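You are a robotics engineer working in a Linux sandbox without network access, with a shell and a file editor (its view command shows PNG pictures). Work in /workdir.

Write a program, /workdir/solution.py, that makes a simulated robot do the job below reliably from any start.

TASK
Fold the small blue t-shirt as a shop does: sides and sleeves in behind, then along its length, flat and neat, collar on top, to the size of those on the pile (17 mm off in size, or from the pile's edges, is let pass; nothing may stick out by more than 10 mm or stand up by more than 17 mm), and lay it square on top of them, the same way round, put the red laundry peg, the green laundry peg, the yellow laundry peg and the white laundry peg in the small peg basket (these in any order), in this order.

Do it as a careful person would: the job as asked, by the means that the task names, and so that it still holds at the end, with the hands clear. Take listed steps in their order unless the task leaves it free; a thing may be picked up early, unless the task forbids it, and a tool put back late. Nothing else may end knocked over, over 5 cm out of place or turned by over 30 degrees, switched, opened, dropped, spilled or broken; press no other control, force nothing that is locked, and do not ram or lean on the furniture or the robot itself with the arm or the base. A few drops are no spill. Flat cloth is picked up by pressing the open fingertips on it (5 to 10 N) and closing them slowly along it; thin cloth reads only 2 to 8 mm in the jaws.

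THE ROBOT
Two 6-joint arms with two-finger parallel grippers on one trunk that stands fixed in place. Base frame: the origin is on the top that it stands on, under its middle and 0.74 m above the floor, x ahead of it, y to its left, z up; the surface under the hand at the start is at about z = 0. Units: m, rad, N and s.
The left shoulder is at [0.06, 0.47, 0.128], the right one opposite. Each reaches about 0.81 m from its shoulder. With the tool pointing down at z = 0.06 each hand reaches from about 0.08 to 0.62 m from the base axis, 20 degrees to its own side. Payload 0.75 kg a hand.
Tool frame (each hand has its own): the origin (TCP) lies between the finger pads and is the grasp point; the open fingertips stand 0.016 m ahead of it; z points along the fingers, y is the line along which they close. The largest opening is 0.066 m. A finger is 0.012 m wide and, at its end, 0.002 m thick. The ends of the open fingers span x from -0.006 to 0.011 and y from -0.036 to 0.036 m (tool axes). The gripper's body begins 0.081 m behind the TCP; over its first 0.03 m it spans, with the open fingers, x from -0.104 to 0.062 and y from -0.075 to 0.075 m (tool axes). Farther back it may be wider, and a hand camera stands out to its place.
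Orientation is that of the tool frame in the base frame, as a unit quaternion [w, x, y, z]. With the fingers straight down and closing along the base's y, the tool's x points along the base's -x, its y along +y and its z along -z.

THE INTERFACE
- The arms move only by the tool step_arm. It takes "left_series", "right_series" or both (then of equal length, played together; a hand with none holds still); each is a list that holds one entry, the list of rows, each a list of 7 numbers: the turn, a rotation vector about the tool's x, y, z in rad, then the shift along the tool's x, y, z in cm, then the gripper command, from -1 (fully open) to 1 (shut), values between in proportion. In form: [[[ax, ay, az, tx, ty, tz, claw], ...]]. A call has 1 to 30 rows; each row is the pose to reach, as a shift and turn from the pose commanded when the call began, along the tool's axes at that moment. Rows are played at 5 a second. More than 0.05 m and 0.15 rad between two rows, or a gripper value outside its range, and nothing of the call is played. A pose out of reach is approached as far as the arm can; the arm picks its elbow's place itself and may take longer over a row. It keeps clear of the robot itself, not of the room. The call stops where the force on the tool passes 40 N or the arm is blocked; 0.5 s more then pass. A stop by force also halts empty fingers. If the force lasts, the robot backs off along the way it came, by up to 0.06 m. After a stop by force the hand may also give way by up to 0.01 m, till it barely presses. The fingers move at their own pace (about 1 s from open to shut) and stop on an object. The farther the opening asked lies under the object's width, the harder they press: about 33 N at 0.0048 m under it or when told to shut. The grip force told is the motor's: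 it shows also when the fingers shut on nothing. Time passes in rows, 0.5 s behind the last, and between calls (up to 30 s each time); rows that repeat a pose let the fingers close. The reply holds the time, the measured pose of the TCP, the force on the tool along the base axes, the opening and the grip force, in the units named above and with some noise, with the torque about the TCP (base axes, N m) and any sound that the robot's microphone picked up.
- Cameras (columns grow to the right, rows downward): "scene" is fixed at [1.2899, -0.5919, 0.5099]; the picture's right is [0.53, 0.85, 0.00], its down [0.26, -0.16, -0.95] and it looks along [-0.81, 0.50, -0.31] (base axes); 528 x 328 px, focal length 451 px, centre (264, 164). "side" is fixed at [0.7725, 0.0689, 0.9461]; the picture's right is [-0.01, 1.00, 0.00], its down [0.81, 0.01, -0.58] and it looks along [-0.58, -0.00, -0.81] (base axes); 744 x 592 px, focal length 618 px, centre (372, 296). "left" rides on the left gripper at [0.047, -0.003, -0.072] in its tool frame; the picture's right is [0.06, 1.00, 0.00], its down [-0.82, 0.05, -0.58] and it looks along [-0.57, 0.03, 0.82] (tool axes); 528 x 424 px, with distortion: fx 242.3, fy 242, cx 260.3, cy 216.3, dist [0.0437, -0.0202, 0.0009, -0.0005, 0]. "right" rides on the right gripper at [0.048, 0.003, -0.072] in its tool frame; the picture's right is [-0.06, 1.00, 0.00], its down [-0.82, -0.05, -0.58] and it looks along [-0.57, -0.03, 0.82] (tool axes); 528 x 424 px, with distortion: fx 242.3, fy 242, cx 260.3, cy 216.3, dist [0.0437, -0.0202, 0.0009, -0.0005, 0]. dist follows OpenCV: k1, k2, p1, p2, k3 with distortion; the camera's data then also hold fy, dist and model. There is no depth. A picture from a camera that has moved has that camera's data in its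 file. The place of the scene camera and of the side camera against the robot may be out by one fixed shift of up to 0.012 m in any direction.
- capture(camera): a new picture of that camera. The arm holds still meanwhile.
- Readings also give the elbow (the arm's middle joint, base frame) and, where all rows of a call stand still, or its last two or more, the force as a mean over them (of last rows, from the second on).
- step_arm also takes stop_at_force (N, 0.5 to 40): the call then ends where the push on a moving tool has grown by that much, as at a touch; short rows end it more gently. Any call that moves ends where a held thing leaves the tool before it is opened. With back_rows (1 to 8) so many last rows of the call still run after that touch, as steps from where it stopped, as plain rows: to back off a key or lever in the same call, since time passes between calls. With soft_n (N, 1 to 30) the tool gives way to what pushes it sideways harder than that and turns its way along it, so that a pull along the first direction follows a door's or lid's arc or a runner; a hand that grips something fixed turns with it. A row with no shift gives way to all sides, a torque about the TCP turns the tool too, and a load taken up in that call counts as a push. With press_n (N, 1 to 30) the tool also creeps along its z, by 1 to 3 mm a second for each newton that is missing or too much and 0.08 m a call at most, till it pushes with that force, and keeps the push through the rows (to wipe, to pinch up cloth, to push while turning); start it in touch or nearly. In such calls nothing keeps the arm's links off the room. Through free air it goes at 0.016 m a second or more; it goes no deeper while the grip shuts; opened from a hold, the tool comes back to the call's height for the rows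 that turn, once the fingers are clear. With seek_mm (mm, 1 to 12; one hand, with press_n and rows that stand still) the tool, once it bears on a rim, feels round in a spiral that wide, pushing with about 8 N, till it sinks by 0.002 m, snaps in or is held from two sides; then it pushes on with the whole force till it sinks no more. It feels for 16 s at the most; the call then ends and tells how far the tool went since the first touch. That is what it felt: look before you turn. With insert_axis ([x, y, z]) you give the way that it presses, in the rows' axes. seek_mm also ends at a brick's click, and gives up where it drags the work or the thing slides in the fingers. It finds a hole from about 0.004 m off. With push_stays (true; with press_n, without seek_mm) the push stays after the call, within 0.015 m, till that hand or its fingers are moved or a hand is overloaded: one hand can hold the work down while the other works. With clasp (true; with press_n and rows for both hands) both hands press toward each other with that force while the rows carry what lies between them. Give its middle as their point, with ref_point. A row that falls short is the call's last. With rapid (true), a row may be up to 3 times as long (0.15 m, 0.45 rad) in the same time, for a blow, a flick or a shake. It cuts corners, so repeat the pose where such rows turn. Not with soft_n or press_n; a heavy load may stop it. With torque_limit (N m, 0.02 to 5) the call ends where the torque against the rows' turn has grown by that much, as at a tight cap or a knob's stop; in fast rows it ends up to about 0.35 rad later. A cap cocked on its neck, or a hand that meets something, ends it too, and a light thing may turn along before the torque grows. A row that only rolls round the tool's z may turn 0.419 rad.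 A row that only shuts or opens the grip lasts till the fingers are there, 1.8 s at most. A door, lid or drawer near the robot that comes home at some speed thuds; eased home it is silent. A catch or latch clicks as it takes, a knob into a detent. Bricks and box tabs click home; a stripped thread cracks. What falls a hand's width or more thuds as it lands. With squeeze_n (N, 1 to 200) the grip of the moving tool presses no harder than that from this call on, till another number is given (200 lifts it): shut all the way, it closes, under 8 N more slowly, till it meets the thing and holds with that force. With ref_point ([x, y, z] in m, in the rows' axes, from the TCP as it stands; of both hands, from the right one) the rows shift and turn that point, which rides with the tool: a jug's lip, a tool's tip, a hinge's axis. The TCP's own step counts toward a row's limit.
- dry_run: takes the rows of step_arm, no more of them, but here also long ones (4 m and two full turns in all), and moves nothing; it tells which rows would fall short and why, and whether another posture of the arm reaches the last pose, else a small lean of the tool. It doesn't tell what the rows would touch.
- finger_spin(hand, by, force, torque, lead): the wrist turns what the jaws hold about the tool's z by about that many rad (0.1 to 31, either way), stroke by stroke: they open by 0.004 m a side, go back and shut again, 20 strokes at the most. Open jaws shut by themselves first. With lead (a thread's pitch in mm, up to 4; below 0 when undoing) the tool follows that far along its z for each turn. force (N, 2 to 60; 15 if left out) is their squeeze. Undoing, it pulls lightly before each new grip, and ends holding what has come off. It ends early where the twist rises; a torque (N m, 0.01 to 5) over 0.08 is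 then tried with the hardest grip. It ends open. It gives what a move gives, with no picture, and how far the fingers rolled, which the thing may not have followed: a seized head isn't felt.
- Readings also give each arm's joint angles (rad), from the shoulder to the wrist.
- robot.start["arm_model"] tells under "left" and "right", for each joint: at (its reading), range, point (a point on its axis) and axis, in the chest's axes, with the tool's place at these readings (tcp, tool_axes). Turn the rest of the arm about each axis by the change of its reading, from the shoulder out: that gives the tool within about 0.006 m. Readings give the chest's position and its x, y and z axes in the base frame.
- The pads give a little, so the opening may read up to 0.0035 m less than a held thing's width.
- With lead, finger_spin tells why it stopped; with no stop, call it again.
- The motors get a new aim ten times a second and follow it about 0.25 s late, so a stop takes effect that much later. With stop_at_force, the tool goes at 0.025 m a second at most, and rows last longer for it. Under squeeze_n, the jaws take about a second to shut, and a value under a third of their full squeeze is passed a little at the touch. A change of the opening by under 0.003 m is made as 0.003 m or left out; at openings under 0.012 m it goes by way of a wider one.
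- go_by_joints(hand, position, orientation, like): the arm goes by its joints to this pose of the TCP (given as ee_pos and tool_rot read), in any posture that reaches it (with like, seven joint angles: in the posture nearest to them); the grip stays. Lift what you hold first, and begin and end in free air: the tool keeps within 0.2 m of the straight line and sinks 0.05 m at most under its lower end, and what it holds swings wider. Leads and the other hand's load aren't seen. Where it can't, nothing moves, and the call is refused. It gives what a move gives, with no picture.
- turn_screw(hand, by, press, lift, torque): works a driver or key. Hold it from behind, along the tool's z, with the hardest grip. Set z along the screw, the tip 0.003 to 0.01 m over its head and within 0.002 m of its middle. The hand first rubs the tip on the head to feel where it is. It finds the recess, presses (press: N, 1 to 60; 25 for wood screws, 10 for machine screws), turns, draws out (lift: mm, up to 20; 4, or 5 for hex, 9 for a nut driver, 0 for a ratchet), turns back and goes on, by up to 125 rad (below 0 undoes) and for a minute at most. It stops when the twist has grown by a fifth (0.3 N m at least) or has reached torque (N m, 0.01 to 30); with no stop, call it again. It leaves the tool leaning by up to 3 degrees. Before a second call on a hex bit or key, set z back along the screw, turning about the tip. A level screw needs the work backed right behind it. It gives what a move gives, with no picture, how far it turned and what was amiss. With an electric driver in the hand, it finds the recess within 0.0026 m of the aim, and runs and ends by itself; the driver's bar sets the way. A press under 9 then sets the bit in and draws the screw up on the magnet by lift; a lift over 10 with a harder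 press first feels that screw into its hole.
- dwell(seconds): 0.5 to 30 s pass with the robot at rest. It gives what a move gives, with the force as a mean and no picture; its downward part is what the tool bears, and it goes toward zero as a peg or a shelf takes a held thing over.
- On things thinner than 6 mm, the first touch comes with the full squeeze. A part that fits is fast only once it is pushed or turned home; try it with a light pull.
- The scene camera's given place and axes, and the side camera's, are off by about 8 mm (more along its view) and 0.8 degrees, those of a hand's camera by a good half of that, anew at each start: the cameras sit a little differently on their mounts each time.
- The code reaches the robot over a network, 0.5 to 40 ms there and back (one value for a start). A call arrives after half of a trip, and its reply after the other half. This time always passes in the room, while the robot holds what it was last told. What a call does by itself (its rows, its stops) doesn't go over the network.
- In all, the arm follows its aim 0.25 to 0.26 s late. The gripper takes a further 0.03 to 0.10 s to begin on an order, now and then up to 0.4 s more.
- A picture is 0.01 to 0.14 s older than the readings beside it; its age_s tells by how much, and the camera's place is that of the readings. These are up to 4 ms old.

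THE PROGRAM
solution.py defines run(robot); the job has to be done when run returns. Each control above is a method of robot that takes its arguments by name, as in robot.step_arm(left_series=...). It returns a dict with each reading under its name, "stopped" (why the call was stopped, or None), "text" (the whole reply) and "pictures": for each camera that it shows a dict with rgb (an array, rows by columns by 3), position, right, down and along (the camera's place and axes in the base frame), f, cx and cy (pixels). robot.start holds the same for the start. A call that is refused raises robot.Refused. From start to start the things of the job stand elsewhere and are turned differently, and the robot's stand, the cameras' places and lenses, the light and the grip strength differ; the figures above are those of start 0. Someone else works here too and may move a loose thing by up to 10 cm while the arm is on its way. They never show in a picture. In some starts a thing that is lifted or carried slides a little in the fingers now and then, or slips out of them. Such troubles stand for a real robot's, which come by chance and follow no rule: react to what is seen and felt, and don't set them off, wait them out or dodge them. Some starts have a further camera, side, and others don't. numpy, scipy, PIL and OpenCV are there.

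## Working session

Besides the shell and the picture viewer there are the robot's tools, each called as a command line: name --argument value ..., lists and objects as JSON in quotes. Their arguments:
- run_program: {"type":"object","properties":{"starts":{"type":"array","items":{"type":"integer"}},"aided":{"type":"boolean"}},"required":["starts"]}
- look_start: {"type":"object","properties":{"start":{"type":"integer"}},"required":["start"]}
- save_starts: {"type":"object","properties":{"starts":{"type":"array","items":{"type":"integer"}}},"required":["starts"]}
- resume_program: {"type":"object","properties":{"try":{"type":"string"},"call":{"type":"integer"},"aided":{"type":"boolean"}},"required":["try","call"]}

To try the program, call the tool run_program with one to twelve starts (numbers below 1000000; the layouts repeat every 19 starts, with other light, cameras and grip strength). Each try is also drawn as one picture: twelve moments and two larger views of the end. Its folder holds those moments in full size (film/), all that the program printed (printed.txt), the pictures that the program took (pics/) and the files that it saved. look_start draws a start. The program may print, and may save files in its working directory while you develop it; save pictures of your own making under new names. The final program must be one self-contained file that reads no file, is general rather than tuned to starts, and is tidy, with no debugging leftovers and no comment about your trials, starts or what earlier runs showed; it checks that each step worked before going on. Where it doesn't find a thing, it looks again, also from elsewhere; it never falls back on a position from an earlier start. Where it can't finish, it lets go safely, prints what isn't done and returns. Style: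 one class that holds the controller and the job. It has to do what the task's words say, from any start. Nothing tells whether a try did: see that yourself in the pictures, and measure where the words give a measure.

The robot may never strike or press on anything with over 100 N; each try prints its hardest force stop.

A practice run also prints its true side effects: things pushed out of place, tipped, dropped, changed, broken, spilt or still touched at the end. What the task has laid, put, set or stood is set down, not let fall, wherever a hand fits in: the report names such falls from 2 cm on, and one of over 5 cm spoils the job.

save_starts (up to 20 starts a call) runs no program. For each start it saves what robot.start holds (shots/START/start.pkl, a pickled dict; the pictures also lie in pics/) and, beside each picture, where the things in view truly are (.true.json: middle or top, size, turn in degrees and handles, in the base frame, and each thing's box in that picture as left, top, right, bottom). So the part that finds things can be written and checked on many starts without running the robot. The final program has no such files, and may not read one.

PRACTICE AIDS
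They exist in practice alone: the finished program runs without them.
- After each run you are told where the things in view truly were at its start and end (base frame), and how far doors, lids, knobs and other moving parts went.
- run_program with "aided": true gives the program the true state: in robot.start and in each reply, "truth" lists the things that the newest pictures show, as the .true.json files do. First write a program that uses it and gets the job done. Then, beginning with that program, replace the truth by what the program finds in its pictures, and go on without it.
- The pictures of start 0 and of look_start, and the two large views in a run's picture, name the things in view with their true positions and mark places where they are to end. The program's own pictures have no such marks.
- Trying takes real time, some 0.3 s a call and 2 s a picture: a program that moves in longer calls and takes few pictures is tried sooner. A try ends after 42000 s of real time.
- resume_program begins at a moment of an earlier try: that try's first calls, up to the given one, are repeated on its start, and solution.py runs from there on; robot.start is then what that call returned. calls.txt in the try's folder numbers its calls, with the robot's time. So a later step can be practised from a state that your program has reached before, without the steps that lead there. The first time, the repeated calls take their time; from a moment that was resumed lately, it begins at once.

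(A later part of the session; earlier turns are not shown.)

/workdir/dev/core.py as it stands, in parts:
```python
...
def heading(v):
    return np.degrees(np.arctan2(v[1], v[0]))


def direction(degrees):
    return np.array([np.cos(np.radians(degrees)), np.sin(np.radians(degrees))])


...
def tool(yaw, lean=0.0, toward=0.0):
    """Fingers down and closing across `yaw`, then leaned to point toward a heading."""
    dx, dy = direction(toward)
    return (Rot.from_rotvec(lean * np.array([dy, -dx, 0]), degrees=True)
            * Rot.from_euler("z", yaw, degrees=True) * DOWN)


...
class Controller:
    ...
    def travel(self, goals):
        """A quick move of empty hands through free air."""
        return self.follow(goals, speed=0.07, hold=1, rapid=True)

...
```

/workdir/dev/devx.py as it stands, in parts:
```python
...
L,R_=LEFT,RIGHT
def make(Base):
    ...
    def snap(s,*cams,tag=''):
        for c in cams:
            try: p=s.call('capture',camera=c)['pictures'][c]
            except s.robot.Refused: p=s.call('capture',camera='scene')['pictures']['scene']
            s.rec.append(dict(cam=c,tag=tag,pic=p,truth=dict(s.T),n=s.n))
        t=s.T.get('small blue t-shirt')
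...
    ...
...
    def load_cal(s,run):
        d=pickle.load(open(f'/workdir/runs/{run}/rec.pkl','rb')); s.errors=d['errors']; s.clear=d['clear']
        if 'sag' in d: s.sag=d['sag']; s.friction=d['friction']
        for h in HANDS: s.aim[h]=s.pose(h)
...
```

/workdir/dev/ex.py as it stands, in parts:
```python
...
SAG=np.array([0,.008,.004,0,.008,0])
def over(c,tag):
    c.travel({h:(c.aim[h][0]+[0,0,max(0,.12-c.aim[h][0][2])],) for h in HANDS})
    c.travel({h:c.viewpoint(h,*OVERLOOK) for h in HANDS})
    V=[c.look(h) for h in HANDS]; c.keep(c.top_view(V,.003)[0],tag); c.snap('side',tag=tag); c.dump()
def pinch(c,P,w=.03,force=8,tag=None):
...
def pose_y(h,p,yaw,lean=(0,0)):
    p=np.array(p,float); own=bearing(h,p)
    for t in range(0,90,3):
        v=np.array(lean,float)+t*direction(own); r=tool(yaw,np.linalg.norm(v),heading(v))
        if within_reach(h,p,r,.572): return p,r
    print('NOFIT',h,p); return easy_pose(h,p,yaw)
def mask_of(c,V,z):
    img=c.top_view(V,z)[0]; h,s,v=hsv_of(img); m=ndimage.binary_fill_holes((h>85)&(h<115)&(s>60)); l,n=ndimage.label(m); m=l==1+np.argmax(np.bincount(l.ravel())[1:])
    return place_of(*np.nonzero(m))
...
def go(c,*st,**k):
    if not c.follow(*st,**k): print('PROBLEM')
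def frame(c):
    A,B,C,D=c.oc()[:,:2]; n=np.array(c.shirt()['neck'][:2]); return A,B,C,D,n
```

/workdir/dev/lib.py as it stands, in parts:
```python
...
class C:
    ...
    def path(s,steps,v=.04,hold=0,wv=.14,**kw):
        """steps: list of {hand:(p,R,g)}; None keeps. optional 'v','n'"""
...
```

```bash
cd /workdir; cat dev/core.py
```

```text
import cv2
import numpy as np
from scipy import ndimage
from scipy.spatial.transform import Rotation as Rot

LEFT, RIGHT = "left", "right"
HANDS = (LEFT, RIGHT)
SIDE = {LEFT: 1, RIGHT: -1}
OTHER = {LEFT: RIGHT, RIGHT: LEFT}
SHOULDER = {h: np.array([0.06, 0.47 * SIDE[h], 0.128]) for h in HANDS}
FINGERTIP = 0.016  # Hand positions below are those of the fingertips, this far ahead of the TCP.
UPPER_ARM, FOREARM, HAND_LENGTH = 0.306, 0.300, 0.1997 + FINGERTIP
FRICTION = np.array([0.004, 0.015, 0.008, 0.003, 0.004, 0.006])  # how far each joint trails, rad
FULL_OPENING = 0.066
UP = np.array([0.0, 0.0, 1.0])
DOWN = Rot.from_matrix(np.diag([-1.0, 1.0, -1.0]))

OVERLOOK = (0.245, 0.195, 0.405, 158, 32)

# The top view of the table: rows run along x, columns along y.
CELL = 0.0015
MAP_X = np.arange(-0.20, 0.68, CELL)
MAP_Y = np.arange(-0.66, 0.78, CELL)


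class GiveUp(Exception):
    """The job cannot be carried on."""


# ---------------------------------------------------------------- geometry

def unit(v):
    return np.asarray(v, float) / max(np.linalg.norm(v), 1e-9)


def heading(v):
    return np.degrees(np.arctan2(v[1], v[0]))


def direction(degrees):
    return np.array([np.cos(np.radians(degrees)), np.sin(np.radians(degrees))])


def wrap(degrees, period=360):
    return (degrees + period / 2) % period - period / 2


def at(xy, z):
    return np.array([xy[0], xy[1], z], float)


def bearing(hand, p):
    """Heading of a point as seen from the hand's shoulder."""
    return heading(np.asarray(p[:2]) - SHOULDER[hand][:2])


def tool(yaw, lean=0.0, toward=0.0):
    """Fingers down and closing across `yaw`, then leaned to point toward a heading."""
    dx, dy = direction(toward)
    return (Rot.from_rotvec(lean * np.array([dy, -dx, 0]), degrees=True)
            * Rot.from_euler("z", yaw, degrees=True) * DOWN)


def stance_of(hand, p, rot):
    """Roll, outward lean and sideways lean (degrees) against the arm's own plane."""
    z = rot.apply(UP)
    lean, toward, own = np.degrees(np.arccos(np.clip(-z[2], -1, 1))), heading(z), bearing(hand, p)
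    yaw = (DOWN * tool(0, lean, toward).inv() * rot * DOWN.inv()).as_rotvec(degrees=True)[2]
    return np.array([wrap(yaw - own), *(lean * direction(toward - own))])


def from_stance(hand, p, stance):
    own = bearing(hand, p)
    return tool(own + stance[0], np.hypot(stance[1], stance[2]), own + heading(stance[1:]))


def joints_of(hand, p, rot):
    """The six joint angles of a pose, and the wrist's distance from the shoulder."""
    axes = rot.as_matrix()
    w = p - HAND_LENGTH * axes[:, 2] - SHOULDER[hand]
    span = np.linalg.norm(w)
    d = np.clip(span, 0.05, UPPER_ARM + FOREARM - 1e-4)
    waist, rise = np.arctan2(w[1], w[0]), np.arctan2(w[2], np.hypot(w[0], w[1]))
    upper = rise + np.arccos((d * d + UPPER_ARM ** 2 - FOREARM ** 2) / (2 * d * UPPER_ARM))
    fore = rise - np.arccos((d * d + FOREARM ** 2 - UPPER_ARM ** 2) / (2 * d * FOREARM))
    local = Rot.from_euler("ZY", [waist, -fore]).inv() * rot * Rot.from_euler("y", -np.pi / 2)
    m = local.as_matrix()
    sign = 1 if m[2, 0] < 0 else -1
    twist = np.arctan2(sign * m[1, 0], -sign * m[2, 0])
    pitch = sign * np.arccos(np.clip(m[0, 0], -1, 1))
    roll = (Rot.from_euler("XY", [twist, pitch]).inv() * local).as_rotvec()[0]
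    return np.array([waist, upper, fore - upper, twist, pitch, roll]), span


def pose_of(hand, q):
    """Pose of the TCP for one or many sets of joint angles."""
    waist, upper, elbow, twist, pitch, roll = np.asarray(q).T
    fore = upper + elbow
    r = UPPER_ARM * np.cos(upper) + FOREARM * np.cos(fore)
    z = UPPER_ARM * np.sin(upper) + FOREARM * np.sin(fore)
    rot = (Rot.from_euler("ZY", np.stack([waist, -fore], -1))
           * Rot.from_euler("XYX", np.stack([twist, pitch, roll], -1)) * Rot.from_euler("y", np.pi / 2))
    wrist = SHOULDER[hand] + np.stack([r * np.cos(waist), r * np.sin(waist), z], -1)
    return wrist + HAND_LENGTH * rot.apply(UP), rot


def offset_pose(hand, p, rot, offsets):
    """The pose that results when the joints are turned on by small offsets."""
    q = joints_of(hand, p, rot)[0]
    moved, turned = pose_of(hand, q + offsets)
    return p + moved - pose_of(hand, q)[0], turned


def within_reach(hand, p, rot, span=0.57):
    q, d = joints_of(hand, p, rot)
    return d < span and 0.2 < q[4] < 2.08 and abs(q[3]) < 1.3 and abs(q[5]) < 2.95


def easy_pose(hand, p, yaw=None, lean=0, span=0.56):
    """A pose at p, leaned outward by at least `lean` and as far as the arm needs."""
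    p = np.asarray(p, float)
    own = bearing(hand, p)
    options = [tool(own if yaw is None else yaw, t, own) for t in range(int(lean), 100, 3)]
    for rot in options:
        if within_reach(hand, p, rot, span):
            return p, rot
    return p, min(options, key=lambda rot: joints_of(hand, p, rot)[1])


def level_pose(hand, p, closing, lean=0, span=0.57):
    """A pose at p that closes along a heading with both fingertips level, or None.
    It leans about the closing line by `lean`, and more where the arm needs it."""
    own = bearing(hand, p)
    yaw = own + wrap(closing + 90 - own, 180)
    for angle in range(int(lean), 56, 3):
        rot = tool(yaw, angle, yaw)
        if within_reach(hand, p, rot, span):
            return p, rot
    return None


def claw(opening):
    return float(np.clip(1 - 2 * opening / FULL_OPENING, -1, 1))


# ------------------------------------------------------------------ cameras

def project(view, points):
    """Pixel coordinates of points; those behind or far beside the camera land outside."""
    c = (points - view["position"]) @ view["axes"]
    x, y = (c[..., i] / np.maximum(c[..., 2], 1e-3) for i in (0, 1))
    k1, k2, p1, p2, k3 = view["dist"]
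    r2 = np.minimum(x * x + y * y, 2.5)
    gain = 1 + r2 * (k1 + r2 * (k2 + r2 * k3))
    u = x * gain + 2 * p1 * x * y + p2 * (r2 + 2 * x * x)
    v = y * gain + p1 * (r2 + 2 * y * y) + 2 * p2 * x * y
    return np.stack([view["cx"] - 0.5 + view["f"] * u, view["cy"] - 0.5 + view["fy"] * v], -1)


def grid(xs, ys, z):
    x, y = np.meshgrid(xs.astype(np.float32), ys.astype(np.float32), indexing="ij")
    return np.stack([x, y, np.full_like(x, z)], -1)


def sample(view, points, image=None):
    uv = project(view, points).astype(np.float32)
    return cv2.remap(view["rgb"] if image is None else image, uv[..., 0], uv[..., 1], cv2.INTER_LINEAR)


def place_of(rows, cols):
    """Table coordinates of cells of the top view."""
    return np.stack([MAP_X[0] + CELL * np.asarray(rows), MAP_Y[0] + CELL * np.asarray(cols)], -1)


def cell_of(xy):
    xy = np.asarray(xy)
    return (xy[..., 0] - MAP_X[0]) / CELL, (xy[..., 1] - MAP_Y[0]) / CELL


def disc(radius):
    n = 2 * max(int(round(radius / CELL)), 1) + 1
    return cv2.getStructuringElement(cv2.MORPH_ELLIPSE, (n, n))


def hsv_of(rgb, blur=0.0):
    smooth = cv2.GaussianBlur(rgb, (0, 0), blur) if blur else rgb
    return np.moveaxis(cv2.cvtColor(smooth, cv2.COLOR_RGB2HSV).astype(np.int16), -1, 0)


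def is_wood(rgb):
    h, s, v = hsv_of(rgb, 1.5)
    brown = (h >= 5) & (h <= 22) & (s > 65) & (v > 35)
    return brown & (h <= np.median(h[brown]) + 2) if brown.any() else brown


def table_features(view, clear):
    """Keypoints of a view's top-down picture: where they seem to lie, their descriptors,
    and whether they are on bare table."""
    points = grid(MAP_X, MAP_Y, 0)
    usable = cv2.erode((sample(view, points, clear) > 200).astype(np.uint8), disc(0.009))
    top = sample(view, points)
    bare = cv2.erode(is_wood(top).astype(np.uint8), disc(0.012))
    grey = cv2.cvtColor(top, cv2.COLOR_RGB2GRAY)
    sift = cv2.SIFT_create(contrastThreshold=0.008, edgeThreshold=12)
    found = {(round(k.pt[0]), round(k.pt[1])): k for k in sift.detect(grey, usable) if k.size > 2.5}
    best = sorted(found.values(), key=lambda k: -k.response)[:900]
    keys, marks = sift.compute(grey, [cv2.KeyPoint(*k.pt, k.size, 0, k.response, k.octave) for k in best])
    if marks is None:
        return np.zeros((0, 2)), np.zeros((0, 128)), np.zeros(0, bool)
    cols, rows = np.array([k.pt for k in keys]).T - 0.25
    marks = np.sqrt(marks / np.maximum(marks.sum(1, keepdims=True), 1))
    return place_of(rows, cols), marks, bare[rows.astype(int), cols.astype(int)] > 0


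def match_views(views, clear, gate):
    """Spots seen in two views: (view, view, on bare table) and the two camera-frame rays."""
    features = [table_features(v, clear[v["hand"]]) for v in views]
    rays = [(np.c_[xy, np.zeros(len(xy))] - v["position"]) @ v["axes"] for v, (xy, *_) in zip(views, features)]
    pairs, seen = [], []
    for i, (xy_i, marks_i, bare) in enumerate(features):
        for j, (xy_j, marks_j, _) in enumerate(features[:i]):
            if min(len(xy_i), len(xy_j)) < 5:
                continue
            alike = marks_i @ marks_j.T * (np.linalg.norm(xy_i[:, None] - xy_j, axis=2) < gate)
            a, b = np.arange(len(xy_i)), alike.argmax(1)
            second, first = np.sort(alike, 1)[:, -2:].T
            good = (alike.argmax(0)[b] == a) & (first > 0.88) & (1 - first < 0.6 * (1 - second))
            spread = {tuple(np.floor(xy_i[k] / 0.025)): k for k in a[good][np.argsort(first[good])]}
            if len(spread) >= 4:
                pairs += [(i, j, bare[k]) for k in spread.values()]
                seen += [(unit(rays[i][k]), unit(rays[j][b[k]])) for k in spread.values()]
    return np.array(pairs), np.array(seen)


def fit_arms(views, pairs, rays, start, scales):
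    """Joint offsets and camera mount errors (12 numbers an arm) that make the views agree."""
    prior = np.tile([0.025, 0.025, 0.025, 0.07, 0.04, 0.05] + [0.004] * 3 + [0.007] * 3, 2)
    own = {h: [i for i, v in enumerate(views) if v["hand"] == h] for h in HANDS}
    q = np.array([v["joints"] for v in views])
    lens = np.array([v["lens"] for v in views])
    mount = np.array([v["mount"] for v in views])
    i, j, bare = pairs.T

    def sight_lines(x):
        centre, axes = np.zeros((len(views), 3)), np.zeros((len(views), 3, 3))
        for h, e in zip(HANDS, x.reshape(2, 12)):
            p, rot = pose_of(h, q[own[h]] + e[:6])
            centre[own[h]] = p + rot.apply(lens[own[h]] + e[6:9])
            axes[own[h]] = (rot * Rot.from_rotvec(e[9:])).as_matrix() @ mount[own[h]]
        a, b = np.einsum("nij,nj->ni", axes[i], rays[:, 0]), np.einsum("nij,nj->ni", axes[j], rays[:, 1])
        return centre[i], a, centre[j], b

    def misfit(x, flat):
        ca, a, cb, b = sight_lines(x)
        base = ca - cb
        lever = np.sqrt((np.cross(a, base) ** 2 + np.cross(b, base) ** 2).sum(1) + 1e-12)
        skew = (np.cross(a, b) * base).sum(1) / lever
        on_table = ca - a * ca[:, 2:] / a[:, 2:] - cb
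        slip = on_table / np.linalg.norm(on_table, axis=1, keepdims=True) - b
        return np.r_[skew / 0.003, slip[flat, :2].ravel() / 0.005]

    x = start.copy()
    for scale in scales:
        ca, a, cb, b = sight_lines(x)
        gap = np.linalg.norm(ca - a * ca[:, 2:] / a[:, 2:] - cb + b * cb[:, 2:] / b[:, 2:], axis=1)
        flat = np.flatnonzero((gap < 0.002 * scale) & (bare > 0))
        r = misfit(x, flat)
        jac = np.stack([(misfit(x + 1e-6 * e, flat) - r) / 1e-6 for e in np.eye(24)], 1)
        w = 0.1 / (1 + (r / scale) ** 2)
        x -= np.linalg.solve(jac.T @ (jac * w[:, None]) + np.diag(prior ** -2), jac.T @ (w * r) + x / prior ** 2)
    return x, float(np.median(np.abs(misfit(x, flat)[:len(pairs)])))


class Controller:
    def __init__(self, robot):
        self.robot = robot
        self.reading = dict(robot.start)
        self.errors = {h: np.zeros(12) for h in HANDS}
        self.friction = {h: FRICTION.copy() for h in HANDS}
        self.sag = {h: np.zeros(6) for h in HANDS}
        self.opening = {h: self.width(h) for h in HANDS}
        self.clear = {}
        self.sent, self.aim, self.trim, self.joints, self.slack = {}, {}, {}, {}, {}
        for hand in HANDS:
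            self.resync(hand)

    # ------------------------------------------------------------- readings

    def call(self, name, **arguments):
        reply = getattr(self.robot, name)(**arguments)
        self.reading.update(reply)
        return reply

    def read_pose(self, hand):
        w, x, y, z = self.reading[hand + "_tool_rot"]
        rot = Rot.from_quat([x, y, z, w])
        return self.reading[hand + "_ee_pos"] + FINGERTIP * rot.apply(UP), rot

    def pose(self, hand):
        """Where the fingertips truly are, as far as the calibration tells."""
        return offset_pose(hand, *self.read_pose(hand), self.errors[hand][:6])

    def width(self, hand):
        return self.reading[hand + "_gripper_width"]

    def resync(self, hand):
        """Command the pose that the hand has, so that later rows start from a known one."""
        self.sent[hand], self.aim[hand] = self.read_pose(hand), self.pose(hand)
        self.joints[hand] = joints_of(hand, *self.aim[hand])[0]
        self.trim[hand], self.slack[hand] = np.zeros(6), np.zeros(6)
        try:
            self.call("go_by_joints", hand=hand, position=list(self.reading[hand + "_ee_pos"]),
                      orientation=list(self.reading[hand + "_tool_rot"]), like=list(self.reading[hand + "_joint angles"]))
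        except self.robot.Refused as refusal:
            print("could not settle the", hand, "arm:", refusal)

    # --------------------------------------------------------------- motion

    def rows_to(self, begin, step, speed, turn):
        """Rows from `begin` to the goals of one step, all hands arriving together."""
        end = {h: tuple(old if new is None else new for old, new in zip(begin[h], (*step.get(h, ()), None, None, None)))
               for h in begin}
        stances = {h: (stance_of(h, *begin[h][:2]), stance_of(h, *end[h][:2])) for h in begin}

        def between(h, f):
            p = begin[h][0] + f * (end[h][0] - begin[h][0])
            rot = from_stance(h, p, stances[h][0] + f * (stances[h][1] - stances[h][0]))
            return p, rot, begin[h][2] + f * (end[h][2] - begin[h][2]) if step.get("ramp") else end[h][2]

        count = max(step.get("rows", 1), *(int(np.ceil(np.linalg.norm(end[h][0] - begin[h][0]) / speed)) for h in begin))
        while True:
            rows = [{h: between(h, k / count) for h in begin} for k in range(count + 1)]
            widest = max((a[h][1].inv() * b[h][1]).magnitude() for h in begin for a, b in zip(rows, rows[1:]))
            if widest <= turn:
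                return rows[1:]
            count = max(count + 1, int(count * widest / turn))

    def follow(self, *steps, speed=0.036, hold=0, trimmed=False, **options):
        """Play steps, each {hand: (position, rotation, opening)}; None or left out stays.
        With `trimmed`, the misses noted by `note_miss` are made up for."""
        hands = [h for h in HANDS if any(h in step for step in steps)]
        scale = 3 if options.get("rapid") else 1
        rows = [{h: (*self.aim[h], self.opening[h]) for h in hands}]
        for step in steps:
            rows += self.rows_to(rows[-1], step, step.get("speed", speed), 0.11 * scale)
        for h in hands:
            self.trim[h] *= trimmed
            self.aim[h], self.opening[h] = rows[-1][h][:2], rows[-1][h][2]
        commands = [{h: (*self.sent[h], None) for h in hands}]
        for row in rows[1:] + rows[-1:] * hold:
            commands += self.split(commands[-1], {h: (*self.command_for(h, *row[h][:2]), row[h][2]) for h in hands}, scale)
        del commands[0]
        while commands:
            series = {h: [] for h in hands}
            for count, row in enumerate(commands[:30]):
                if count and any((self.sent[h][1].inv() * row[h][1]).magnitude() > 2.6 for h in hands):
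                    break
                for h in hands:
                    (p, rot), (to, turned, opening) = self.sent[h], row[h]
                    shift = rot.inv().apply(to - FINGERTIP * turned.apply(UP) - p) + FINGERTIP * UP
                    series[h].append([*(rot.inv() * turned).as_rotvec().tolist(), *(100 * shift).tolist(), claw(opening)])
            count = len(series[hands[0]])
            reply = self.call("step_arm", **{h + "_series": [series[h]] for h in hands}, **options)
            if reply["stopped"] or "out of reach" in reply["text"]:
                for h in hands:
                    self.opening[h] = commands[count - 1][h][2]
                    self.resync(h)
                return False
            self.sent.update({h: commands[count - 1][h][:2] for h in hands})
            del commands[:count]
        return True

    def command_for(self, hand, p, rot):
        """The command that brings the hand to a pose despite joint offsets, sag and friction."""
        p, rot = p + self.trim[hand][:3], Rot.from_rotvec(self.trim[hand][3:]) * rot
        q, limit = joints_of(hand, p, rot)[0], self.friction[hand]
        self.slack[hand] = np.clip(self.slack[hand] + 3 * (q - self.joints[hand]), -limit, limit)
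        self.joints[hand] = q
        return offset_pose(hand, p, rot, self.slack[hand] + self.sag[hand] - self.errors[hand][:6])

    def split(self, last, row, scale):
        """The row, in as many parts as the limit on a row's length asks for."""
        turns = {h: (last[h][1].inv() * row[h][1]).as_rotvec() for h in row}
        size = max(max(np.linalg.norm(row[h][0] - last[h][0]) / 0.047, np.linalg.norm(turns[h]) / 0.145) for h in row)
        count = max(1, int(np.ceil(size / scale)))
        return [{h: (last[h][0] + f * (row[h][0] - last[h][0]), last[h][1] * Rot.from_rotvec(f * turns[h]), row[h][2])
                 for h in row} for f in np.arange(1, count + 1) / count]

    def note_miss(self, hands):
        """Note by how much each hand has missed its aim, for the trimmed moves that follow."""
        for h in hands:
            (p, rot), (now, turned) = self.aim[h], self.pose(h)
            miss = np.r_[p - now, (rot * turned.inv()).as_rotvec()]
            self.trim[h] = np.clip(self.trim[h] + miss, *np.outer([-1, 1], [0.02] * 3 + [0.05] * 3))

    def travel(self, goals):
        """A quick move of empty hands through free air."""
        return self.follow(goals, speed=0.07, hold=1, rapid=True)

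    # -------------------------------------------------------------- looking

    def look(self, hand):
        picture = self.call("capture", camera=hand)["pictures"][hand]
        p, rot = self.read_pose(hand)
        axes = np.stack([picture[k] for k in ("right", "down", "along")], 1)
        view = {k: picture[k] for k in ("rgb", "f", "cx", "cy")}
        view.update(hand=hand, fy=picture.get("fy", picture["f"]), dist=picture.get("dist", np.zeros(5)),
                    joints=joints_of(hand, p, rot)[0], lens=rot.inv().apply(picture["position"] - p),
                    mount=rot.inv().as_matrix() @ axes)
        return self.placed(view)

    def placed(self, view):
        """The view with its camera put where the calibration has it."""
        e = self.errors[view["hand"]]
        p, rot = pose_of(view["hand"], view["joints"] + e[:6])
        return dict(view, position=p + rot.apply(view["lens"] + e[6:9]),
                    axes=(rot * Rot.from_rotvec(e[9:])).as_matrix() @ view["mount"])

    def viewpoint(self, hand, x, y, z, roll, lean):
        """A pose for looking, given for the left hand and mirrored for the right."""
        p = np.array([x, y * SIDE[hand], z])
        return p, from_stance(hand, p, (roll * SIDE[hand], lean, 0)), FULL_OPENING

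    def calibrate(self):
        """Find each arm's joint offsets and camera mount from overlapping views of the table."""
        tour = [(0.30, 0.22, 0.265, 0, 0), (0.25, 0.25, 0.175, -20, -12), (0.28, 0.18, 0.185, -80, 10),
                (0.33, 0.35, 0.285, -150, 20), (0.245, 0.175, 0.385, -158, 32), (0.36, 0.20, 0.185, -158, 10),
                (0.38, 0.42, 0.245, -60, 0), (0.30, 0.18, 0.285, 70, 10), (0.34, 0.15, 0.175, 100, 15),
                (0.255, 0.165, 0.225, 158, 35), (0.30, 0.34, 0.345, 158, 25), OVERLOOK]
        views, lags = [], {h: [] for h in HANDS}
        self.travel({h: self.viewpoint(h, 0.32, 0.33, 0.265, 0, 0) for h in HANDS})
        for stop in tour:
            self.follow({h: self.viewpoint(h, *stop) for h in HANDS}, hold=2)
            views += [self.look(h) for h in HANDS]
            for h, view in zip(HANDS, views[-2:]):
                lags[h].append((self.slack[h] / FRICTION, self.joints[h] - view["joints"]))
        for h in HANDS:
            sense, lag = np.array(lags[h]).transpose(1, 2, 0)
            more, self.sag[h] = np.array([np.linalg.solve([[s @ s + 1, s.sum()], [s.sum(), len(s) + 1]], [s @ d, d.sum()])
                                          for s, d in zip(sense, lag)]).T
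            self.friction[h] = np.maximum(FRICTION + more, 0.3 * FRICTION)
        self.lags = lags
        self.solve_calibration(views)
        return [self.placed(v) for v in views]

    def solve_calibration(self, views):
        for hand in HANDS:
            light = np.percentile([v["rgb"].max(2) for v in views if v["hand"] == hand], 70, axis=0)
            fingers = cv2.morphologyEx((light < 0.62 * np.percentile(light, 75)).astype(np.uint8),
                                       cv2.MORPH_OPEN, np.ones((3, 3)))
            self.clear[hand] = 255 * (cv2.dilate(fingers, np.ones((9, 9))) == 0).astype(np.uint8)
        x = np.zeros(24)
        for gate, scales in ((0.11, (40, 20, 10, 5, 3, 2, 2)), (0.04, (3, 2, 1.5, 1, 1, 1))):
            pairs, rays = match_views([self.placed(v) for v in views], self.clear, gate)
            if len(pairs) < 200:
                raise GiveUp("the hand cameras show too little to calibrate the arms")
            x, misfit = fit_arms(views, pairs, rays, x, scales)
            self.errors = dict(zip(HANDS, x.reshape(2, 12)))
        for hand in HANDS:
            self.aim[hand] = self.pose(hand)
        return misfit, len(pairs), int(pairs[:, 2].sum())

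    def top_view(self, views, z=0.0):
        """One picture of the plane at height z, each cell from the views that see it best."""
        points = grid(MAP_X, MAP_Y, z)
        total, weight = 0.0, 1e-12
        for view in views:
            w = self.sight(view, points) * self.sharpness(view, points) ** 6
            total, weight = total + w[..., None] * sample(view, points), weight + w
        return (total / weight[..., None]).astype(np.uint8), weight > 1e-9

    def sight(self, view, points):
        return sample(view, points, self.clear[view["hand"]]) > 250

    def sharpness(self, view, points):
        ray = view["position"] - points
        return ray[..., 2] / (ray ** 2).sum(-1) * 0.4
```

```bash
cd /workdir; cat dev/devx.py dev/ex.py dev/w.py; cat solution.py
```

```text
"""development wrapper: logging, recording, truth"""
import sys,os,re,time,pickle
sys.path.insert(0,'/workdir/dev')
from core import *
np.set_printoptions(precision=3,suppress=True,linewidth=200)
L,R_=LEFT,RIGHT
def make(Base):
  class Dev(Base):
    def __init__(s,robot,cal=None):
        sys.stdout=open('log.txt','w',buffering=1)
        s.T={}; s.n=0; s.rec=[]; s.views=[]
        m=re.search(r'(\d+)_start(\d+)',os.getcwd()); s.runno,s.start=int(m.group(1)),int(m.group(2))
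        if 'left_ee_pos' not in robot.start: robot.start.update(robot.dwell(seconds=.5)); s.n+=1
        s.note(robot.start); super().__init__(robot)
        for h in HANDS:
            if s.width(h)<.012: s.opening[h]=0.
    def note(s,r):
        for t in r.get('truth',[]) or []:
            if 'centre' in t: s.T[t['name']]=t
    def call(s,name,**k):
        t=time.time(); r=super().call(name,**k); s.note(r); s.n+=1
        if name!='capture':
            print('#%d'%s.n,name,'real %.0f'%(time.time()-t),'t',r.get('clock'),r['stopped'] or '',[k_+' '+str(v) for k_,v in r.items() if 'reach' in k_] or '',{a:b for a,b in k.items() if 'series' not in a and name=='step_arm'} or '',
              *[f"| {h[0]} {np.round(s.pose(h)[0]*1000).astype(int).tolist()} e{np.round((s.pose(h)[0]-s.aim[h][0])*1000).astype(int).tolist()} r{np.round((s.pose(h)[1]*s.aim[h][1].inv()).as_rotvec(degrees=True),1).tolist()} F{r[h+'_ft_force']} w{r[h+'_gripper_width']*1000:.1f} g{r[h+'_gripper_force']}".replace(', ',',') for h in HANDS if h+'_series' in k])
        return r
    def look(s,h):
        v=super().look(h); s.views.append(dict(v,n=s.n,truth=dict(s.T))); return v
    def snap(s,*cams,tag=''):
        for c in cams:
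            try: p=s.call('capture',camera=c)['pictures'][c]
            except s.robot.Refused: p=s.call('capture',camera='scene')['pictures']['scene']
            s.rec.append(dict(cam=c,tag=tag,pic=p,truth=dict(s.T),n=s.n))
        t=s.T.get('small blue t-shirt')
        print('#%d'%s.n,'SNAP',tag,'' if not t else f"top{t.get('top_z')} open{t.get('lies_open')} oc{np.round(np.array(t.get('own_corners',0))*1000).astype(int).tolist()} n{t.get('neck')}".replace(', ',','))
    def keep(s,img,tag): s.rec.append(dict(cam='img',tag=tag,pic=dict(rgb=img),truth=dict(s.T),n=s.n))
    def dump(s): pickle.dump(dict(rec=s.rec,views=s.views,errors=s.errors,clear=s.clear,friction=s.friction,sag=s.sag,lags=getattr(s,'lags',None)),open('rec.pkl','wb'))
    def load_cal(s,run):
        d=pickle.load(open(f'/workdir/runs/{run}/rec.pkl','rb')); s.errors=d['errors']; s.clear=d['clear']
        if 'sag' in d: s.sag=d['sag']; s.friction=d['friction']
        for h in HANDS: s.aim[h]=s.pose(h)
    def shirt(s): return s.T['small blue t-shirt']
    def oc(s): return np.array(s.shirt()['own_corners'])
  return Dev
from devx import *
SAG=np.array([0,.008,.004,0,.008,0])
def over(c,tag):
    c.travel({h:(c.aim[h][0]+[0,0,max(0,.12-c.aim[h][0][2])],) for h in HANDS})
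    c.travel({h:c.viewpoint(h,*OVERLOOK) for h in HANDS})
    V=[c.look(h) for h in HANDS]; c.keep(c.top_view(V,.003)[0],tag); c.snap('side',tag=tag); c.dump()
def pinch(c,P,w=.03,force=8,tag=None):
    c.travel({h:(p+.09*UP,r,w) for h,(p,r) in P.items()})
    c.follow({**{h:(p+.03*UP,) for h,(p,r) in P.items()},'speed':.025},hold=1)
    c.note_miss(P); free={h:c.reading[h+'_ft_force'][2] for h in P}
    c.follow({**{h:(p,) for h,(p,r) in P.items()},'speed':.015},trimmed=True)
    Q={h:p-UP*np.clip((force-(c.reading[h+'_ft_force'][2]-free[h]))/2500,0,.004) for h,(p,r) in P.items()}
    c.follow({h:(Q[h]-.0005*UP,) for h in P},{**{h:(Q[h],None,0.) for h in P},'rows':2,'ramp':True},{h:(Q[h]+.001*UP,) for h in P},{**{h:(P[h][0]+.012*UP,) for h in P},'rows':2},trimmed=True)
    if tag: c.snap(*P,tag=tag)
    return all(c.width(h)>.001 for h in P)
def fit(h,p,closing,lean=0,toward=0):
    """pose closing along a heading, leaned toward a heading, plus outward as needed"""
    p=np.array(p,float); own=bearing(h,p); yaw=own+wrap(closing+90-own,180)
    for t in range(0,90,3):
        v=lean*direction(toward)+t*direction(own); r=tool(yaw,np.linalg.norm(v),heading(v))
        if within_reach(h,p,r,.565): return p,r
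    print('NOFIT',h,p); return easy_pose(h,p,yaw)
def release(c,hands,away,tag=None):
    c.follow({h:(c.aim[h][0]+.004*UP,None,.018) for h in hands},{**{h:(c.aim[h][0]+at(.025*direction(away),.022),) for h in hands},'rows':2},{h:(c.aim[h][0]+at(.04*direction(away),.09),) for h in hands},trimmed=True)
def pose_y(h,p,yaw,lean=(0,0)):
    p=np.array(p,float); own=bearing(h,p)
    for t in range(0,90,3):
        v=np.array(lean,float)+t*direction(own); r=tool(yaw,np.linalg.norm(v),heading(v))
        if within_reach(h,p,r,.572): return p,r
    print('NOFIT',h,p); return easy_pose(h,p,yaw)
def mask_of(c,V,z):
    img=c.top_view(V,z)[0]; h,s,v=hsv_of(img); m=ndimage.binary_fill_holes((h>85)&(h<115)&(s>60)); l,n=ndimage.label(m); m=l==1+np.argmax(np.bincount(l.ravel())[1:])
    return place_of(*np.nonzero(m))
def pileview(c,tag,xy):
    c.travel({L:(c.aim[L][0]+[0,0,max(0,.2-c.aim[L][0][2])],)})
    p=at(xy+[-.04,0],.33); c.travel({L:(p,from_stance(L,p,(158,28,0)),.066)})
    v=c.look(L); c.keep(c.top_view([v],.055)[0],tag); c.keep(v['rgb'],tag+'raw'); c.snap('side','scene',tag=tag); print(c.shirt()); c.dump()
def go(c,*st,**k):
    if not c.follow(*st,**k): print('PROBLEM')
def frame(c):
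    A,B,C,D=c.oc()[:,:2]; n=np.array(c.shirt()['neck'][:2]); return A,B,C,D,n
# w.py size run-glob tag:cam[:f|z<radius>],.. [cols] : crops of recorded pictures around the shirt
import sys;sys.path.insert(0,'/workdir/dev')
from v import *
import pickle,re
size=int(sys.argv[1]); tags=sys.argv[3].split(','); ims=[]
runs=sorted([f for g in sys.argv[2].split(',') for f in glob.glob('/workdir/runs/'+g+'/rec.pkl')],key=lambda f:[int(x) for x in re.findall(r'\d+',f)])
for f in runs:
    rec=pickle.load(open(f,'rb'))['rec']
    for t in tags:
        tag,cam,*m=t.split(':'); r=[r for r in rec if r['tag']==tag and r['cam']==cam]
        if not r: ims.append(np.zeros((size,size,3),np.uint8)); continue
        p=r[-1]['pic']; T=r[-1]['truth'].get('small blue t-shirt'); c=np.array(T['centre'] if T else [.29,0,0.])
        rad=float(m[0][1:]) if m and m[0][0]=='z' else .27
        if m and m[0]=='p': c=np.array((r[-1]['truth'].get('folded yellow t-shirt') or {'centre':[.3,.42,.04]})['centre']); rad=.18
        if m and m[0]=='f': i=cv2.resize(p['rgb'],(size,size*p['rgb'].shape[0]//p['rgb'].shape[1]),interpolation=cv2.INTER_AREA)
        else:
            if cam=='img':
                if not m: c=np.array([.29,0]); rad=.3
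                u=np.array([(c[1]+.66)/.0015,(c[0]+.2)/.0015]); rr=rad/.0015
            else: u=project(p,c); rr=rad*p['f']/np.linalg.norm(c-p['position'])
            k=size/(2*rr); src=cv2.GaussianBlur(p['rgb'],(0,0),.35/k) if k<.8 else p['rgb']
            i=cv2.warpAffine(src,np.array([[k,0,size/2-k*u[0]],[0,k,size/2-k*u[1]]]),(size,size),flags=cv2.INTER_CUBIC)
        i=i[:,:,::-1].copy(); cv2.putText(i,f[14:-8].replace('start','')+' '+tag,(3,14),0,.45,(0,0,255),1); ims.append(i)
mont(ims,int(sys.argv[4]) if len(sys.argv)>4 else len(tags),'/workdir/dev/a.png')
import sys; sys.path.insert(0,'/workdir/dev')
from ex import *
def run(robot):
    c=make(Controller)(robot); c.load_cal('008_start30'); c.sag={h:SAG for h in HANDS}
    c.travel({h:c.viewpoint(h,.3,.3,.25,0,0) for h in HANDS})
    b=np.array([.161,-.273]); u=direction(20); r=tool(110,20,200); g=at(b+.078*u,.028); to=np.array([-.06,-.21])
    c.travel({R_:(g+.1*UP+at(.03*u,0),r,.045)}); go(c,{R_:(g,)},{R_:(None,None,0.)},hold=1)
    g2=g+at(to-b,0); go(c,{R_:(g+.02*UP,)},{R_:(at(b+.078*u+[-.06,.05],.048),r)},{R_:(g2+.02*UP,r)},{R_:(g2,)},{R_:(None,None,.045)},{R_:(g2+.12*UP+at(.03*u,0),)}); c.snap('side',tag='bk'); print(c.T['small peg basket'])
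    a,b=np.array([.092,-.0945]),np.array([.465,-.0945])
    if not pinch(c,{R_:(at(a,0),tool(0,10,180)),L:level_pose(L,at(b,0),45)},tag='p1'): return c.dump()
    half=np.linalg.norm(a-b)/2+.002; y0=-.005
    st=[{h:pose_y(h,at([x,y]+SIDE[h]*half*direction(ang),z),ang-45*(h==L)) for h in HANDS} for x,y,z,ang in[(.28,-.05,.12,5),(.31,0,.28,35),(.36,y0,.36,65),(.42,y0,.36,90),(.57,y0,.33,90),(.59,y0,.10,90)]]
    go(c,*st); c.snap('side',tag='h1')
    def ln(x,z,lean=0): return {h:pose_y(h,[x,y0+SIDE[h]*half,z],90-45*(h==L),(lean,0)) for h in HANDS}
    go(c,ln(.5,.04,20),ln(.17,.025,30),ln(.125,.006,38)); c.snap('side',tag='l1')
    release(c,HANDS,180); over(c,'f1')
    A,B,C,D,n=frame(c); hem=A if A[0]>B[0] else B; tip=C if C[0]>D[0] else D
    P=mask_of(c,c.views[-2:],.006); x1=np.median([P[abs(P[:,1]-y)<.002,0].min() for y in(-.15,-.1,0,.1)]); xf=x1+.184; print('x1',x1,hem,tip)
    G={R_:hem+[-.013,.014],L:tip+[-.016,-.012]}
    if not pinch(c,{h:fit(h,at(G[h],0),0) for h in HANDS},tag='p2'): return c.dump()
    rad={h:G[h][0]-xf for h in HANDS}
    def arc(a,lean,k=.85,dz=0,sh=0): 
        a=np.radians(a); return {h:fit(h,[xf+rad[h]*np.cos(a)+sh,G[h][1],.008+dz+k*rad[h]*np.sin(a)],0,lean,0) for h in HANDS}
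    go(c,arc(30,0,sh=-.005),arc(60,5,sh=-.005),arc(90,12),arc(120,22),arc(150,32,dz=.004,sh=.005),arc(180,38,dz=.008,sh=.008),speed=.03,trimmed=True); c.snap('side',tag='l2')
    release(c,HANDS,180); over(c,'f2')
```

```bash
cd /workdir; tail -5 runs/017_start30/calls.txt; tail -12 runs/017_start30/log.txt; python dev/w.py 500 '017*' f1:img,f2:img,f2:side,l2:side 2; cat shots/11/pics/*side*.true.json 2>/dev/null | head -c 3000; ls shots/11 shots/11/pics
```

```text
105 171.2 s step_arm
106 172.6 s step_arm
107 172.6 s capture
108 172.6 s capture
109 172.9 s capture
#29 step_arm real 1 t 159.5   {'rapid': True} | l [425,105,82] e[-2,2,-8] r[0.6,0.9,0.1] F[-13.2,12.0,-2.5] w29.6 g0.1 | r [354,-199,87] e[-3,-2,-3] r[-0.4,0.7,0.1] F[-7.3,-5.9,-0.5] w30.0 g0.0
#30 step_arm real 4 t 160.9    | l [425,106,23] e[-2,3,-7] r[0.8,0.9,-0.4] F[1.5,-1.8,3.7] w29.6 g0.2 | r [354,-201,25] e[-3,-4,-5] r[-0.9,1.0,-0.1] F[1.3,0.9,5.2] w30.0 g0.0
#31 step_arm real 8 t 161.8    | l [426,103,2] e[-1,0,2] r[-0.1,-0.2,0.3] F[2.0,-2.0,9.7] w29.6 g0.1 | r [357,-196,2] e[0,1,2] r[0.3,-0.2,0.3] F[1.8,1.2,11.3] w30.0 g0.5
#32 step_arm real 24 t 163.5    | l [426,102,11] e[-1,-1,-1] r[0.4,0.1,0.3] F[2.3,-1.7,-3.7] w2.4 g5.2 | r [357,-195,10] e[0,2,-2] r[0.1,-0.1,0.3] F[-1.3,-1.0,-6.7] w2.4 g7.2
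#34 SNAP p2 top0.023 open0.75 oc[[356,-212,9],[196,-204,10],[285,122,9],[438,111,9]] n[0.219,0.213,0.002]
#35 step_arm real 31 t 166.6    | l [212,104,20] e[0,1,4] r[-0.0,-0.4,1.0] F[-0.3,-1.8,5.7] w2.4 g4.7 | r [284,-195,18] e[2,2,2] r[0.4,-0.7,-0.2] F[1.7,2.4,3.6] w2.4 g7.2
#36 SNAP l2 top0.044 open0.51 oc[[282,-211,21],[196,-204,10],[285,122,7],[226,93,26]] n[0.219,0.213,0.002]
#37 step_arm real 17 t 168.2    | l [171,102,108] e[-1,-1,2] r[0.6,-0.9,0.6] F[1.1,-1.7,-6.4] w18.4 g0.1 | r [244,-196,110] e[2,1,4] r[0.2,-0.9,0.2] F[1.7,-1.0,-7.0] w18.4 g0.2
#38 step_arm real 3 t 169.1   {'rapid': True} | l [171,105,115] e[-1,2,-5] r[1.1,0.1,0.1] F[0.0,-3.2,-7.7] w18.4 g0.0 | r [241,-200,120] e[-1,-3,0] r[-0.5,0.4,-0.2] F[-0.3,0.1,-7.0] w18.4 g0.0
#39 step_arm real 2 t 171.2   {'rapid': True} | l [225,170,324] e[-20,-25,-81] r[25.6,-22.2,-44.5] F[0.3,-2.5,-5.1] w66.0 g0.1 | r [243,-198,327] e[-2,-3,-78] r[-24.9,-24.5,43.4] F[-3.0,-3.2,-8.0] w66.0 g0.0
#40 step_arm real 1 t 172.6   {'rapid': True} | l [244,196,403] e[-1,1,-2] r[0.5,0.5,0.2] F[-4.5,4.7,-10.4] w66.0 g0.0 | r [244,-195,402] e[-1,0,-3] r[-0.9,0.7,-0.3] F[-4.9,-5.2,-10.7] w66.0 g0.0
#43 SNAP f2 top0.041 open0.51 oc[[268,-211,19],[196,-204,10],[285,122,7],[223,91,25]] n[0.219,0.213,0.002]
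{"time_s": 0.0, "things": [{"name": "small blue t-shirt", "centre": [0.278, 0.207, 0.033], "corners": [[0.398, 0.151, 0.002], [0.347, 0.316, 0.003], [0.189, 0.244, 0.044], [0.271, 0.096, 0.008]], "top_z": 0.107, "own_corners": [[0.253, 0.145, 0.002], [0.279, 0.166, 0.001], [0.284, 0.281, 0.001], [0.278, 0.123, 0.001]], "lies_open": 0.21, "neck": [0.231, 0.176, 0.03], "box": [531, 306, 727, 482]}, {"name": "red laundry peg", "centre": [0.431, -0.376, 0.008], "size": [0.076, 0.018, 0.016], "yaw": -166.0, "tilt": 0, "foot_top_z": [0.0, 0.016], "box": [113, 476, 133, 545]}, {"name": "small peg basket", "top": [0.16, -0.257, 0.006], "size": [0.095, 0.095], "yaw": -103.0}, {"name": "green laundry peg", "centre": [0.375, -0.272, 0.008], "size": [0.076, 0.018, 0.016], "yaw": -67.0, "tilt": 0, "foot_top_z": [0.0, 0.016], "box": [191, 447, 259, 487]}, {"name": "yellow laundry peg", "centre": [0.439, -0.156, 0.008], "size": [0.076, 0.018, 0.016], "yaw": -151.0, "tilt": 0, "foot_top_z": [0.0, 0.016], "box": [304, 480, 348, 544]}, {"name": "white laundry peg", "centre": [0.319, -0.145, 0.008], "size": [0.076, 0.018, 0.016], "yaw": -82.0, "tilt": 0, "foot_top_z": [0.0, 0.016], "box": [306, 412, 369, 438]}, {"name": "small peg basket", "centre": [0.16, -0.257, 0.027], "size": [0.19, 0.181, 0.053], "yaw": 77.0, "tilt": 0, "foot_top_z": [0.0, 0.053], "box": [180, 264, 325, 375]}]}shots/11:
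pics
start.pkl

shots/11/pics:
000_left.json
000_left.png
000_left.true.json
000_right.json
000_right.png
000_right.true.json
000_scene.json
000_scene.png
000_scene.true.json
000_side.json
000_side.png
000_side.true.json
```

View /workdir/dev/a.png

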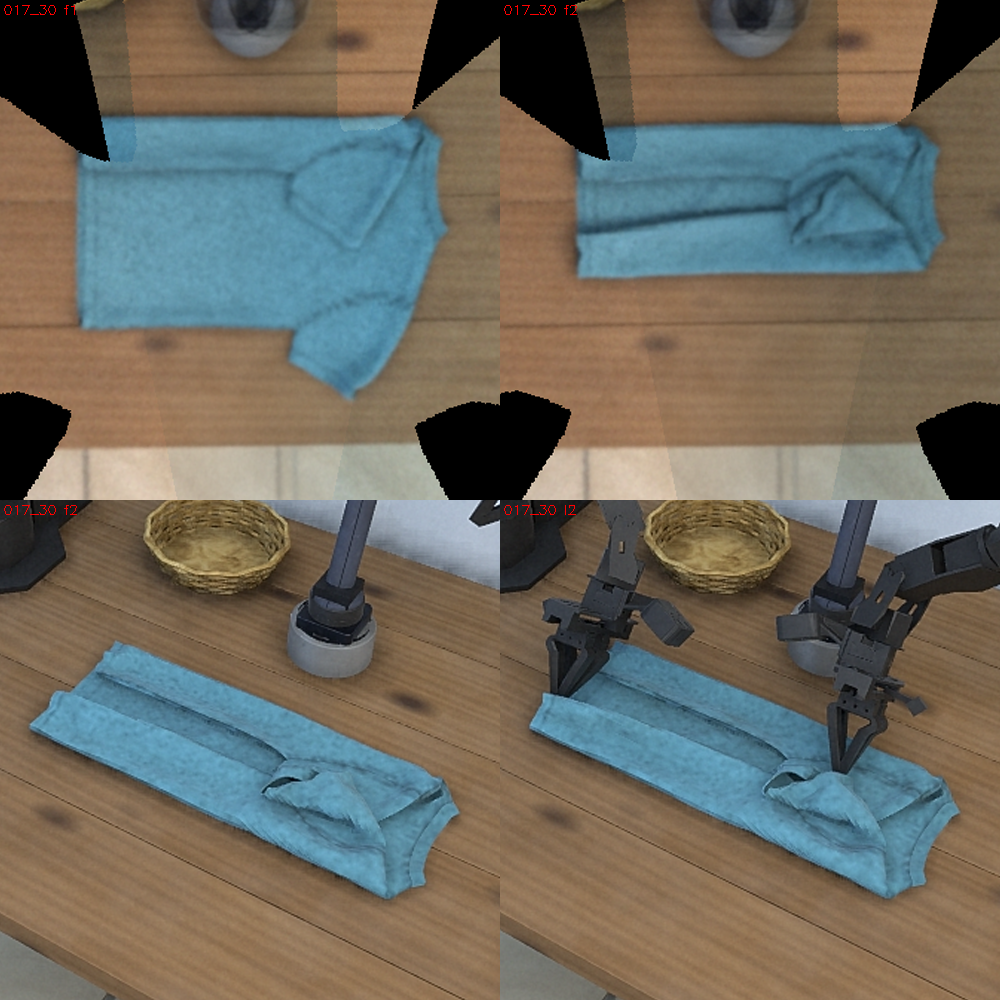

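View /workdir/start0/pics/000_side.png

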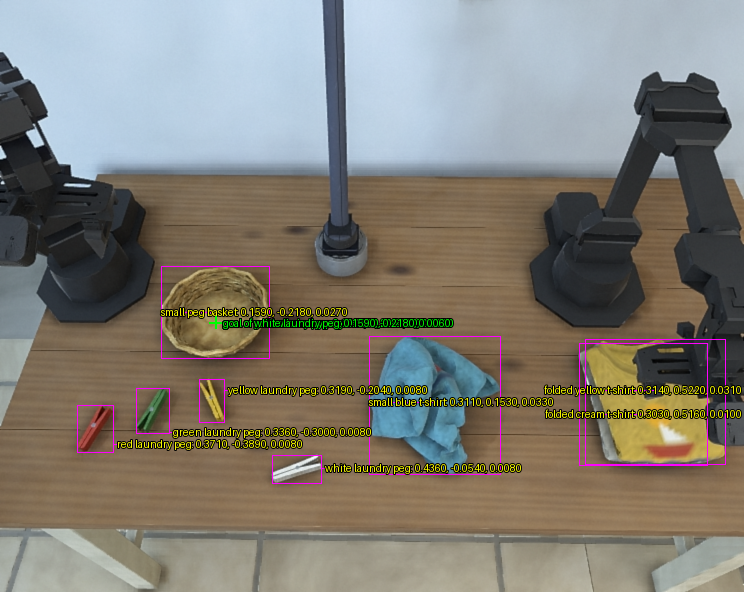

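```bash
cd /workdir
cat >> dev/ex.py <<'E'
def strip_frame(c,z=.01):
    """hem middle, unit axis toward the collar, length, width from the last two views"""
    P=mask_of(c,c.views[-2:],z); A,B,C,D,n=frame(c); (cx,cy),(a,b),ang=cv2.minAreaRect(P.astype(np.float32))
    u=max([direction(ang+90*k) for k in range(4)],key=lambda d:d@(n-(A+B)/2)); v=np.array([-u[1],u[0]])
    s,t=P@u,P@v; W=[(t[abs(s-k)<.003].min(),t[abs(s-k)<.003].max()) for k in np.linspace(s.min()+.02,s.max()-.05,7)]
    print('widths',np.round(np.diff(W).ravel()*1000),'mid',np.round(np.mean(W,1)*1000),'len',s.max()-s.min(),'head',heading(u))
    return u*np.percentile(s,.3)+v*np.median(np.mean(W,1)),u,v,s.max()-s.min()
E
cat > solution.py <<'E'
import sys; sys.path.insert(0,'/workdir/dev')
from ex import *
def run(robot):
    c=make(Controller)(robot); c.load_cal('008_start30'); c.sag={h:SAG for h in HANDS}
    over(c,'s0'); o,u,v,ln=strip_frame(c)
    G={L:o+.398*u-.02*v,R_:o+.02*u}; yaw={L:heading(u)-180,R_:heading(u)}
    if not pinch(c,{h:(at(G[h],0),tool(yaw[h])) for h in HANDS},w=.024,tag='p1'): return c.dump()
    mid=o+.218*u; goal=np.array([.285,0.]); st=[]
    for f in np.linspace(0,1,10)[1:]:
        a=-f*heading(u); Rm=Rot.from_euler('z',a,degrees=True); m=mid+(goal-mid)*min(1,1.6*f)+[.015*np.sin(np.pi*f),0]
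        st.append({h:pose_y(h,at(m,.010)+Rm.apply(at(G[h]-mid,0))*.975,yaw[h]+a,(-22*f*(h==R_),0)) for h in HANDS})
    go(c,*st,speed=.03,trimmed=True); c.snap('side',tag='r1')
    go(c,{h:(c.aim[h][0]+at((.007*(1 if h==L else -1),0),-.004),None,.022) for h in HANDS},{**{h:(c.aim[h][0]+at((.01,0),.07),) for h in HANDS},'speed':.025},trimmed=True)
    c.travel({R_:(np.array([.2,-.15,.15]),)})
    over(c,'s1'); strip_frame(c)
E
```

```text
(no output)
```

resume_program --try "017_start30" --call 109 --aided true

```text
start 30: the program ran to its end; ended at 197 s after 24 calls; force stops 0; side effects: none; picture: runs/018_start30/film.png
truly, at the start (base frame, m): small blue t-shirt middle [0.278, 0.207, 0.033], its own corners (two of the hem, then the upper outer ends) [[0.253, 0.145, 0.002], [0.279, 0.166, 0.001], [0.284, 0.281, 0.001], [0.278, 0.123, 0.001]], the middle of its top edge [0.231, 0.176, 0.03], 21% lying open; red laundry peg middle [0.431, -0.376, 0.008], turned -166.0 degrees; small peg basket top [0.16, -0.257, 0.006], turned -103.0 degrees; green laundry peg middle [0.375, -0.272, 0.008], turned -67.0 degrees; yellow laundry peg middle [0.439, -0.156, 0.008], turned -151.0 degrees; white laundry peg middle [0.319, -0.145, 0.008], turned -82.0 degrees; small peg basket middle [0.16, -0.257, 0.027], turned 77.0 degrees
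truly, at the end (base frame, m): small blue t-shirt middle [0.289, -0.005, 0.008], its own corners (two of the hem, then the upper outer ends) [[0.068, -0.034, 0.023], [0.071, 0.008, 0.016], [0.401, -0.059, 0.007], [0.364, 0.001, 0.024]], the middle of its top edge [0.483, -0.006, 0.007], 49% lying open; red laundry peg middle [0.431, -0.376, 0.008], turned -166.0 degrees; small peg basket top [-0.084, -0.202, 0.006], turned -106.0 degrees; green laundry peg middle [0.239, -0.456, 0.008], turned 178.0 degrees; yellow laundry peg middle [0.341, -0.458, 0.008], turned 179.0 degrees; white laundry peg middle [0.432, -0.457, 0.008], turned 180.0 degrees
```

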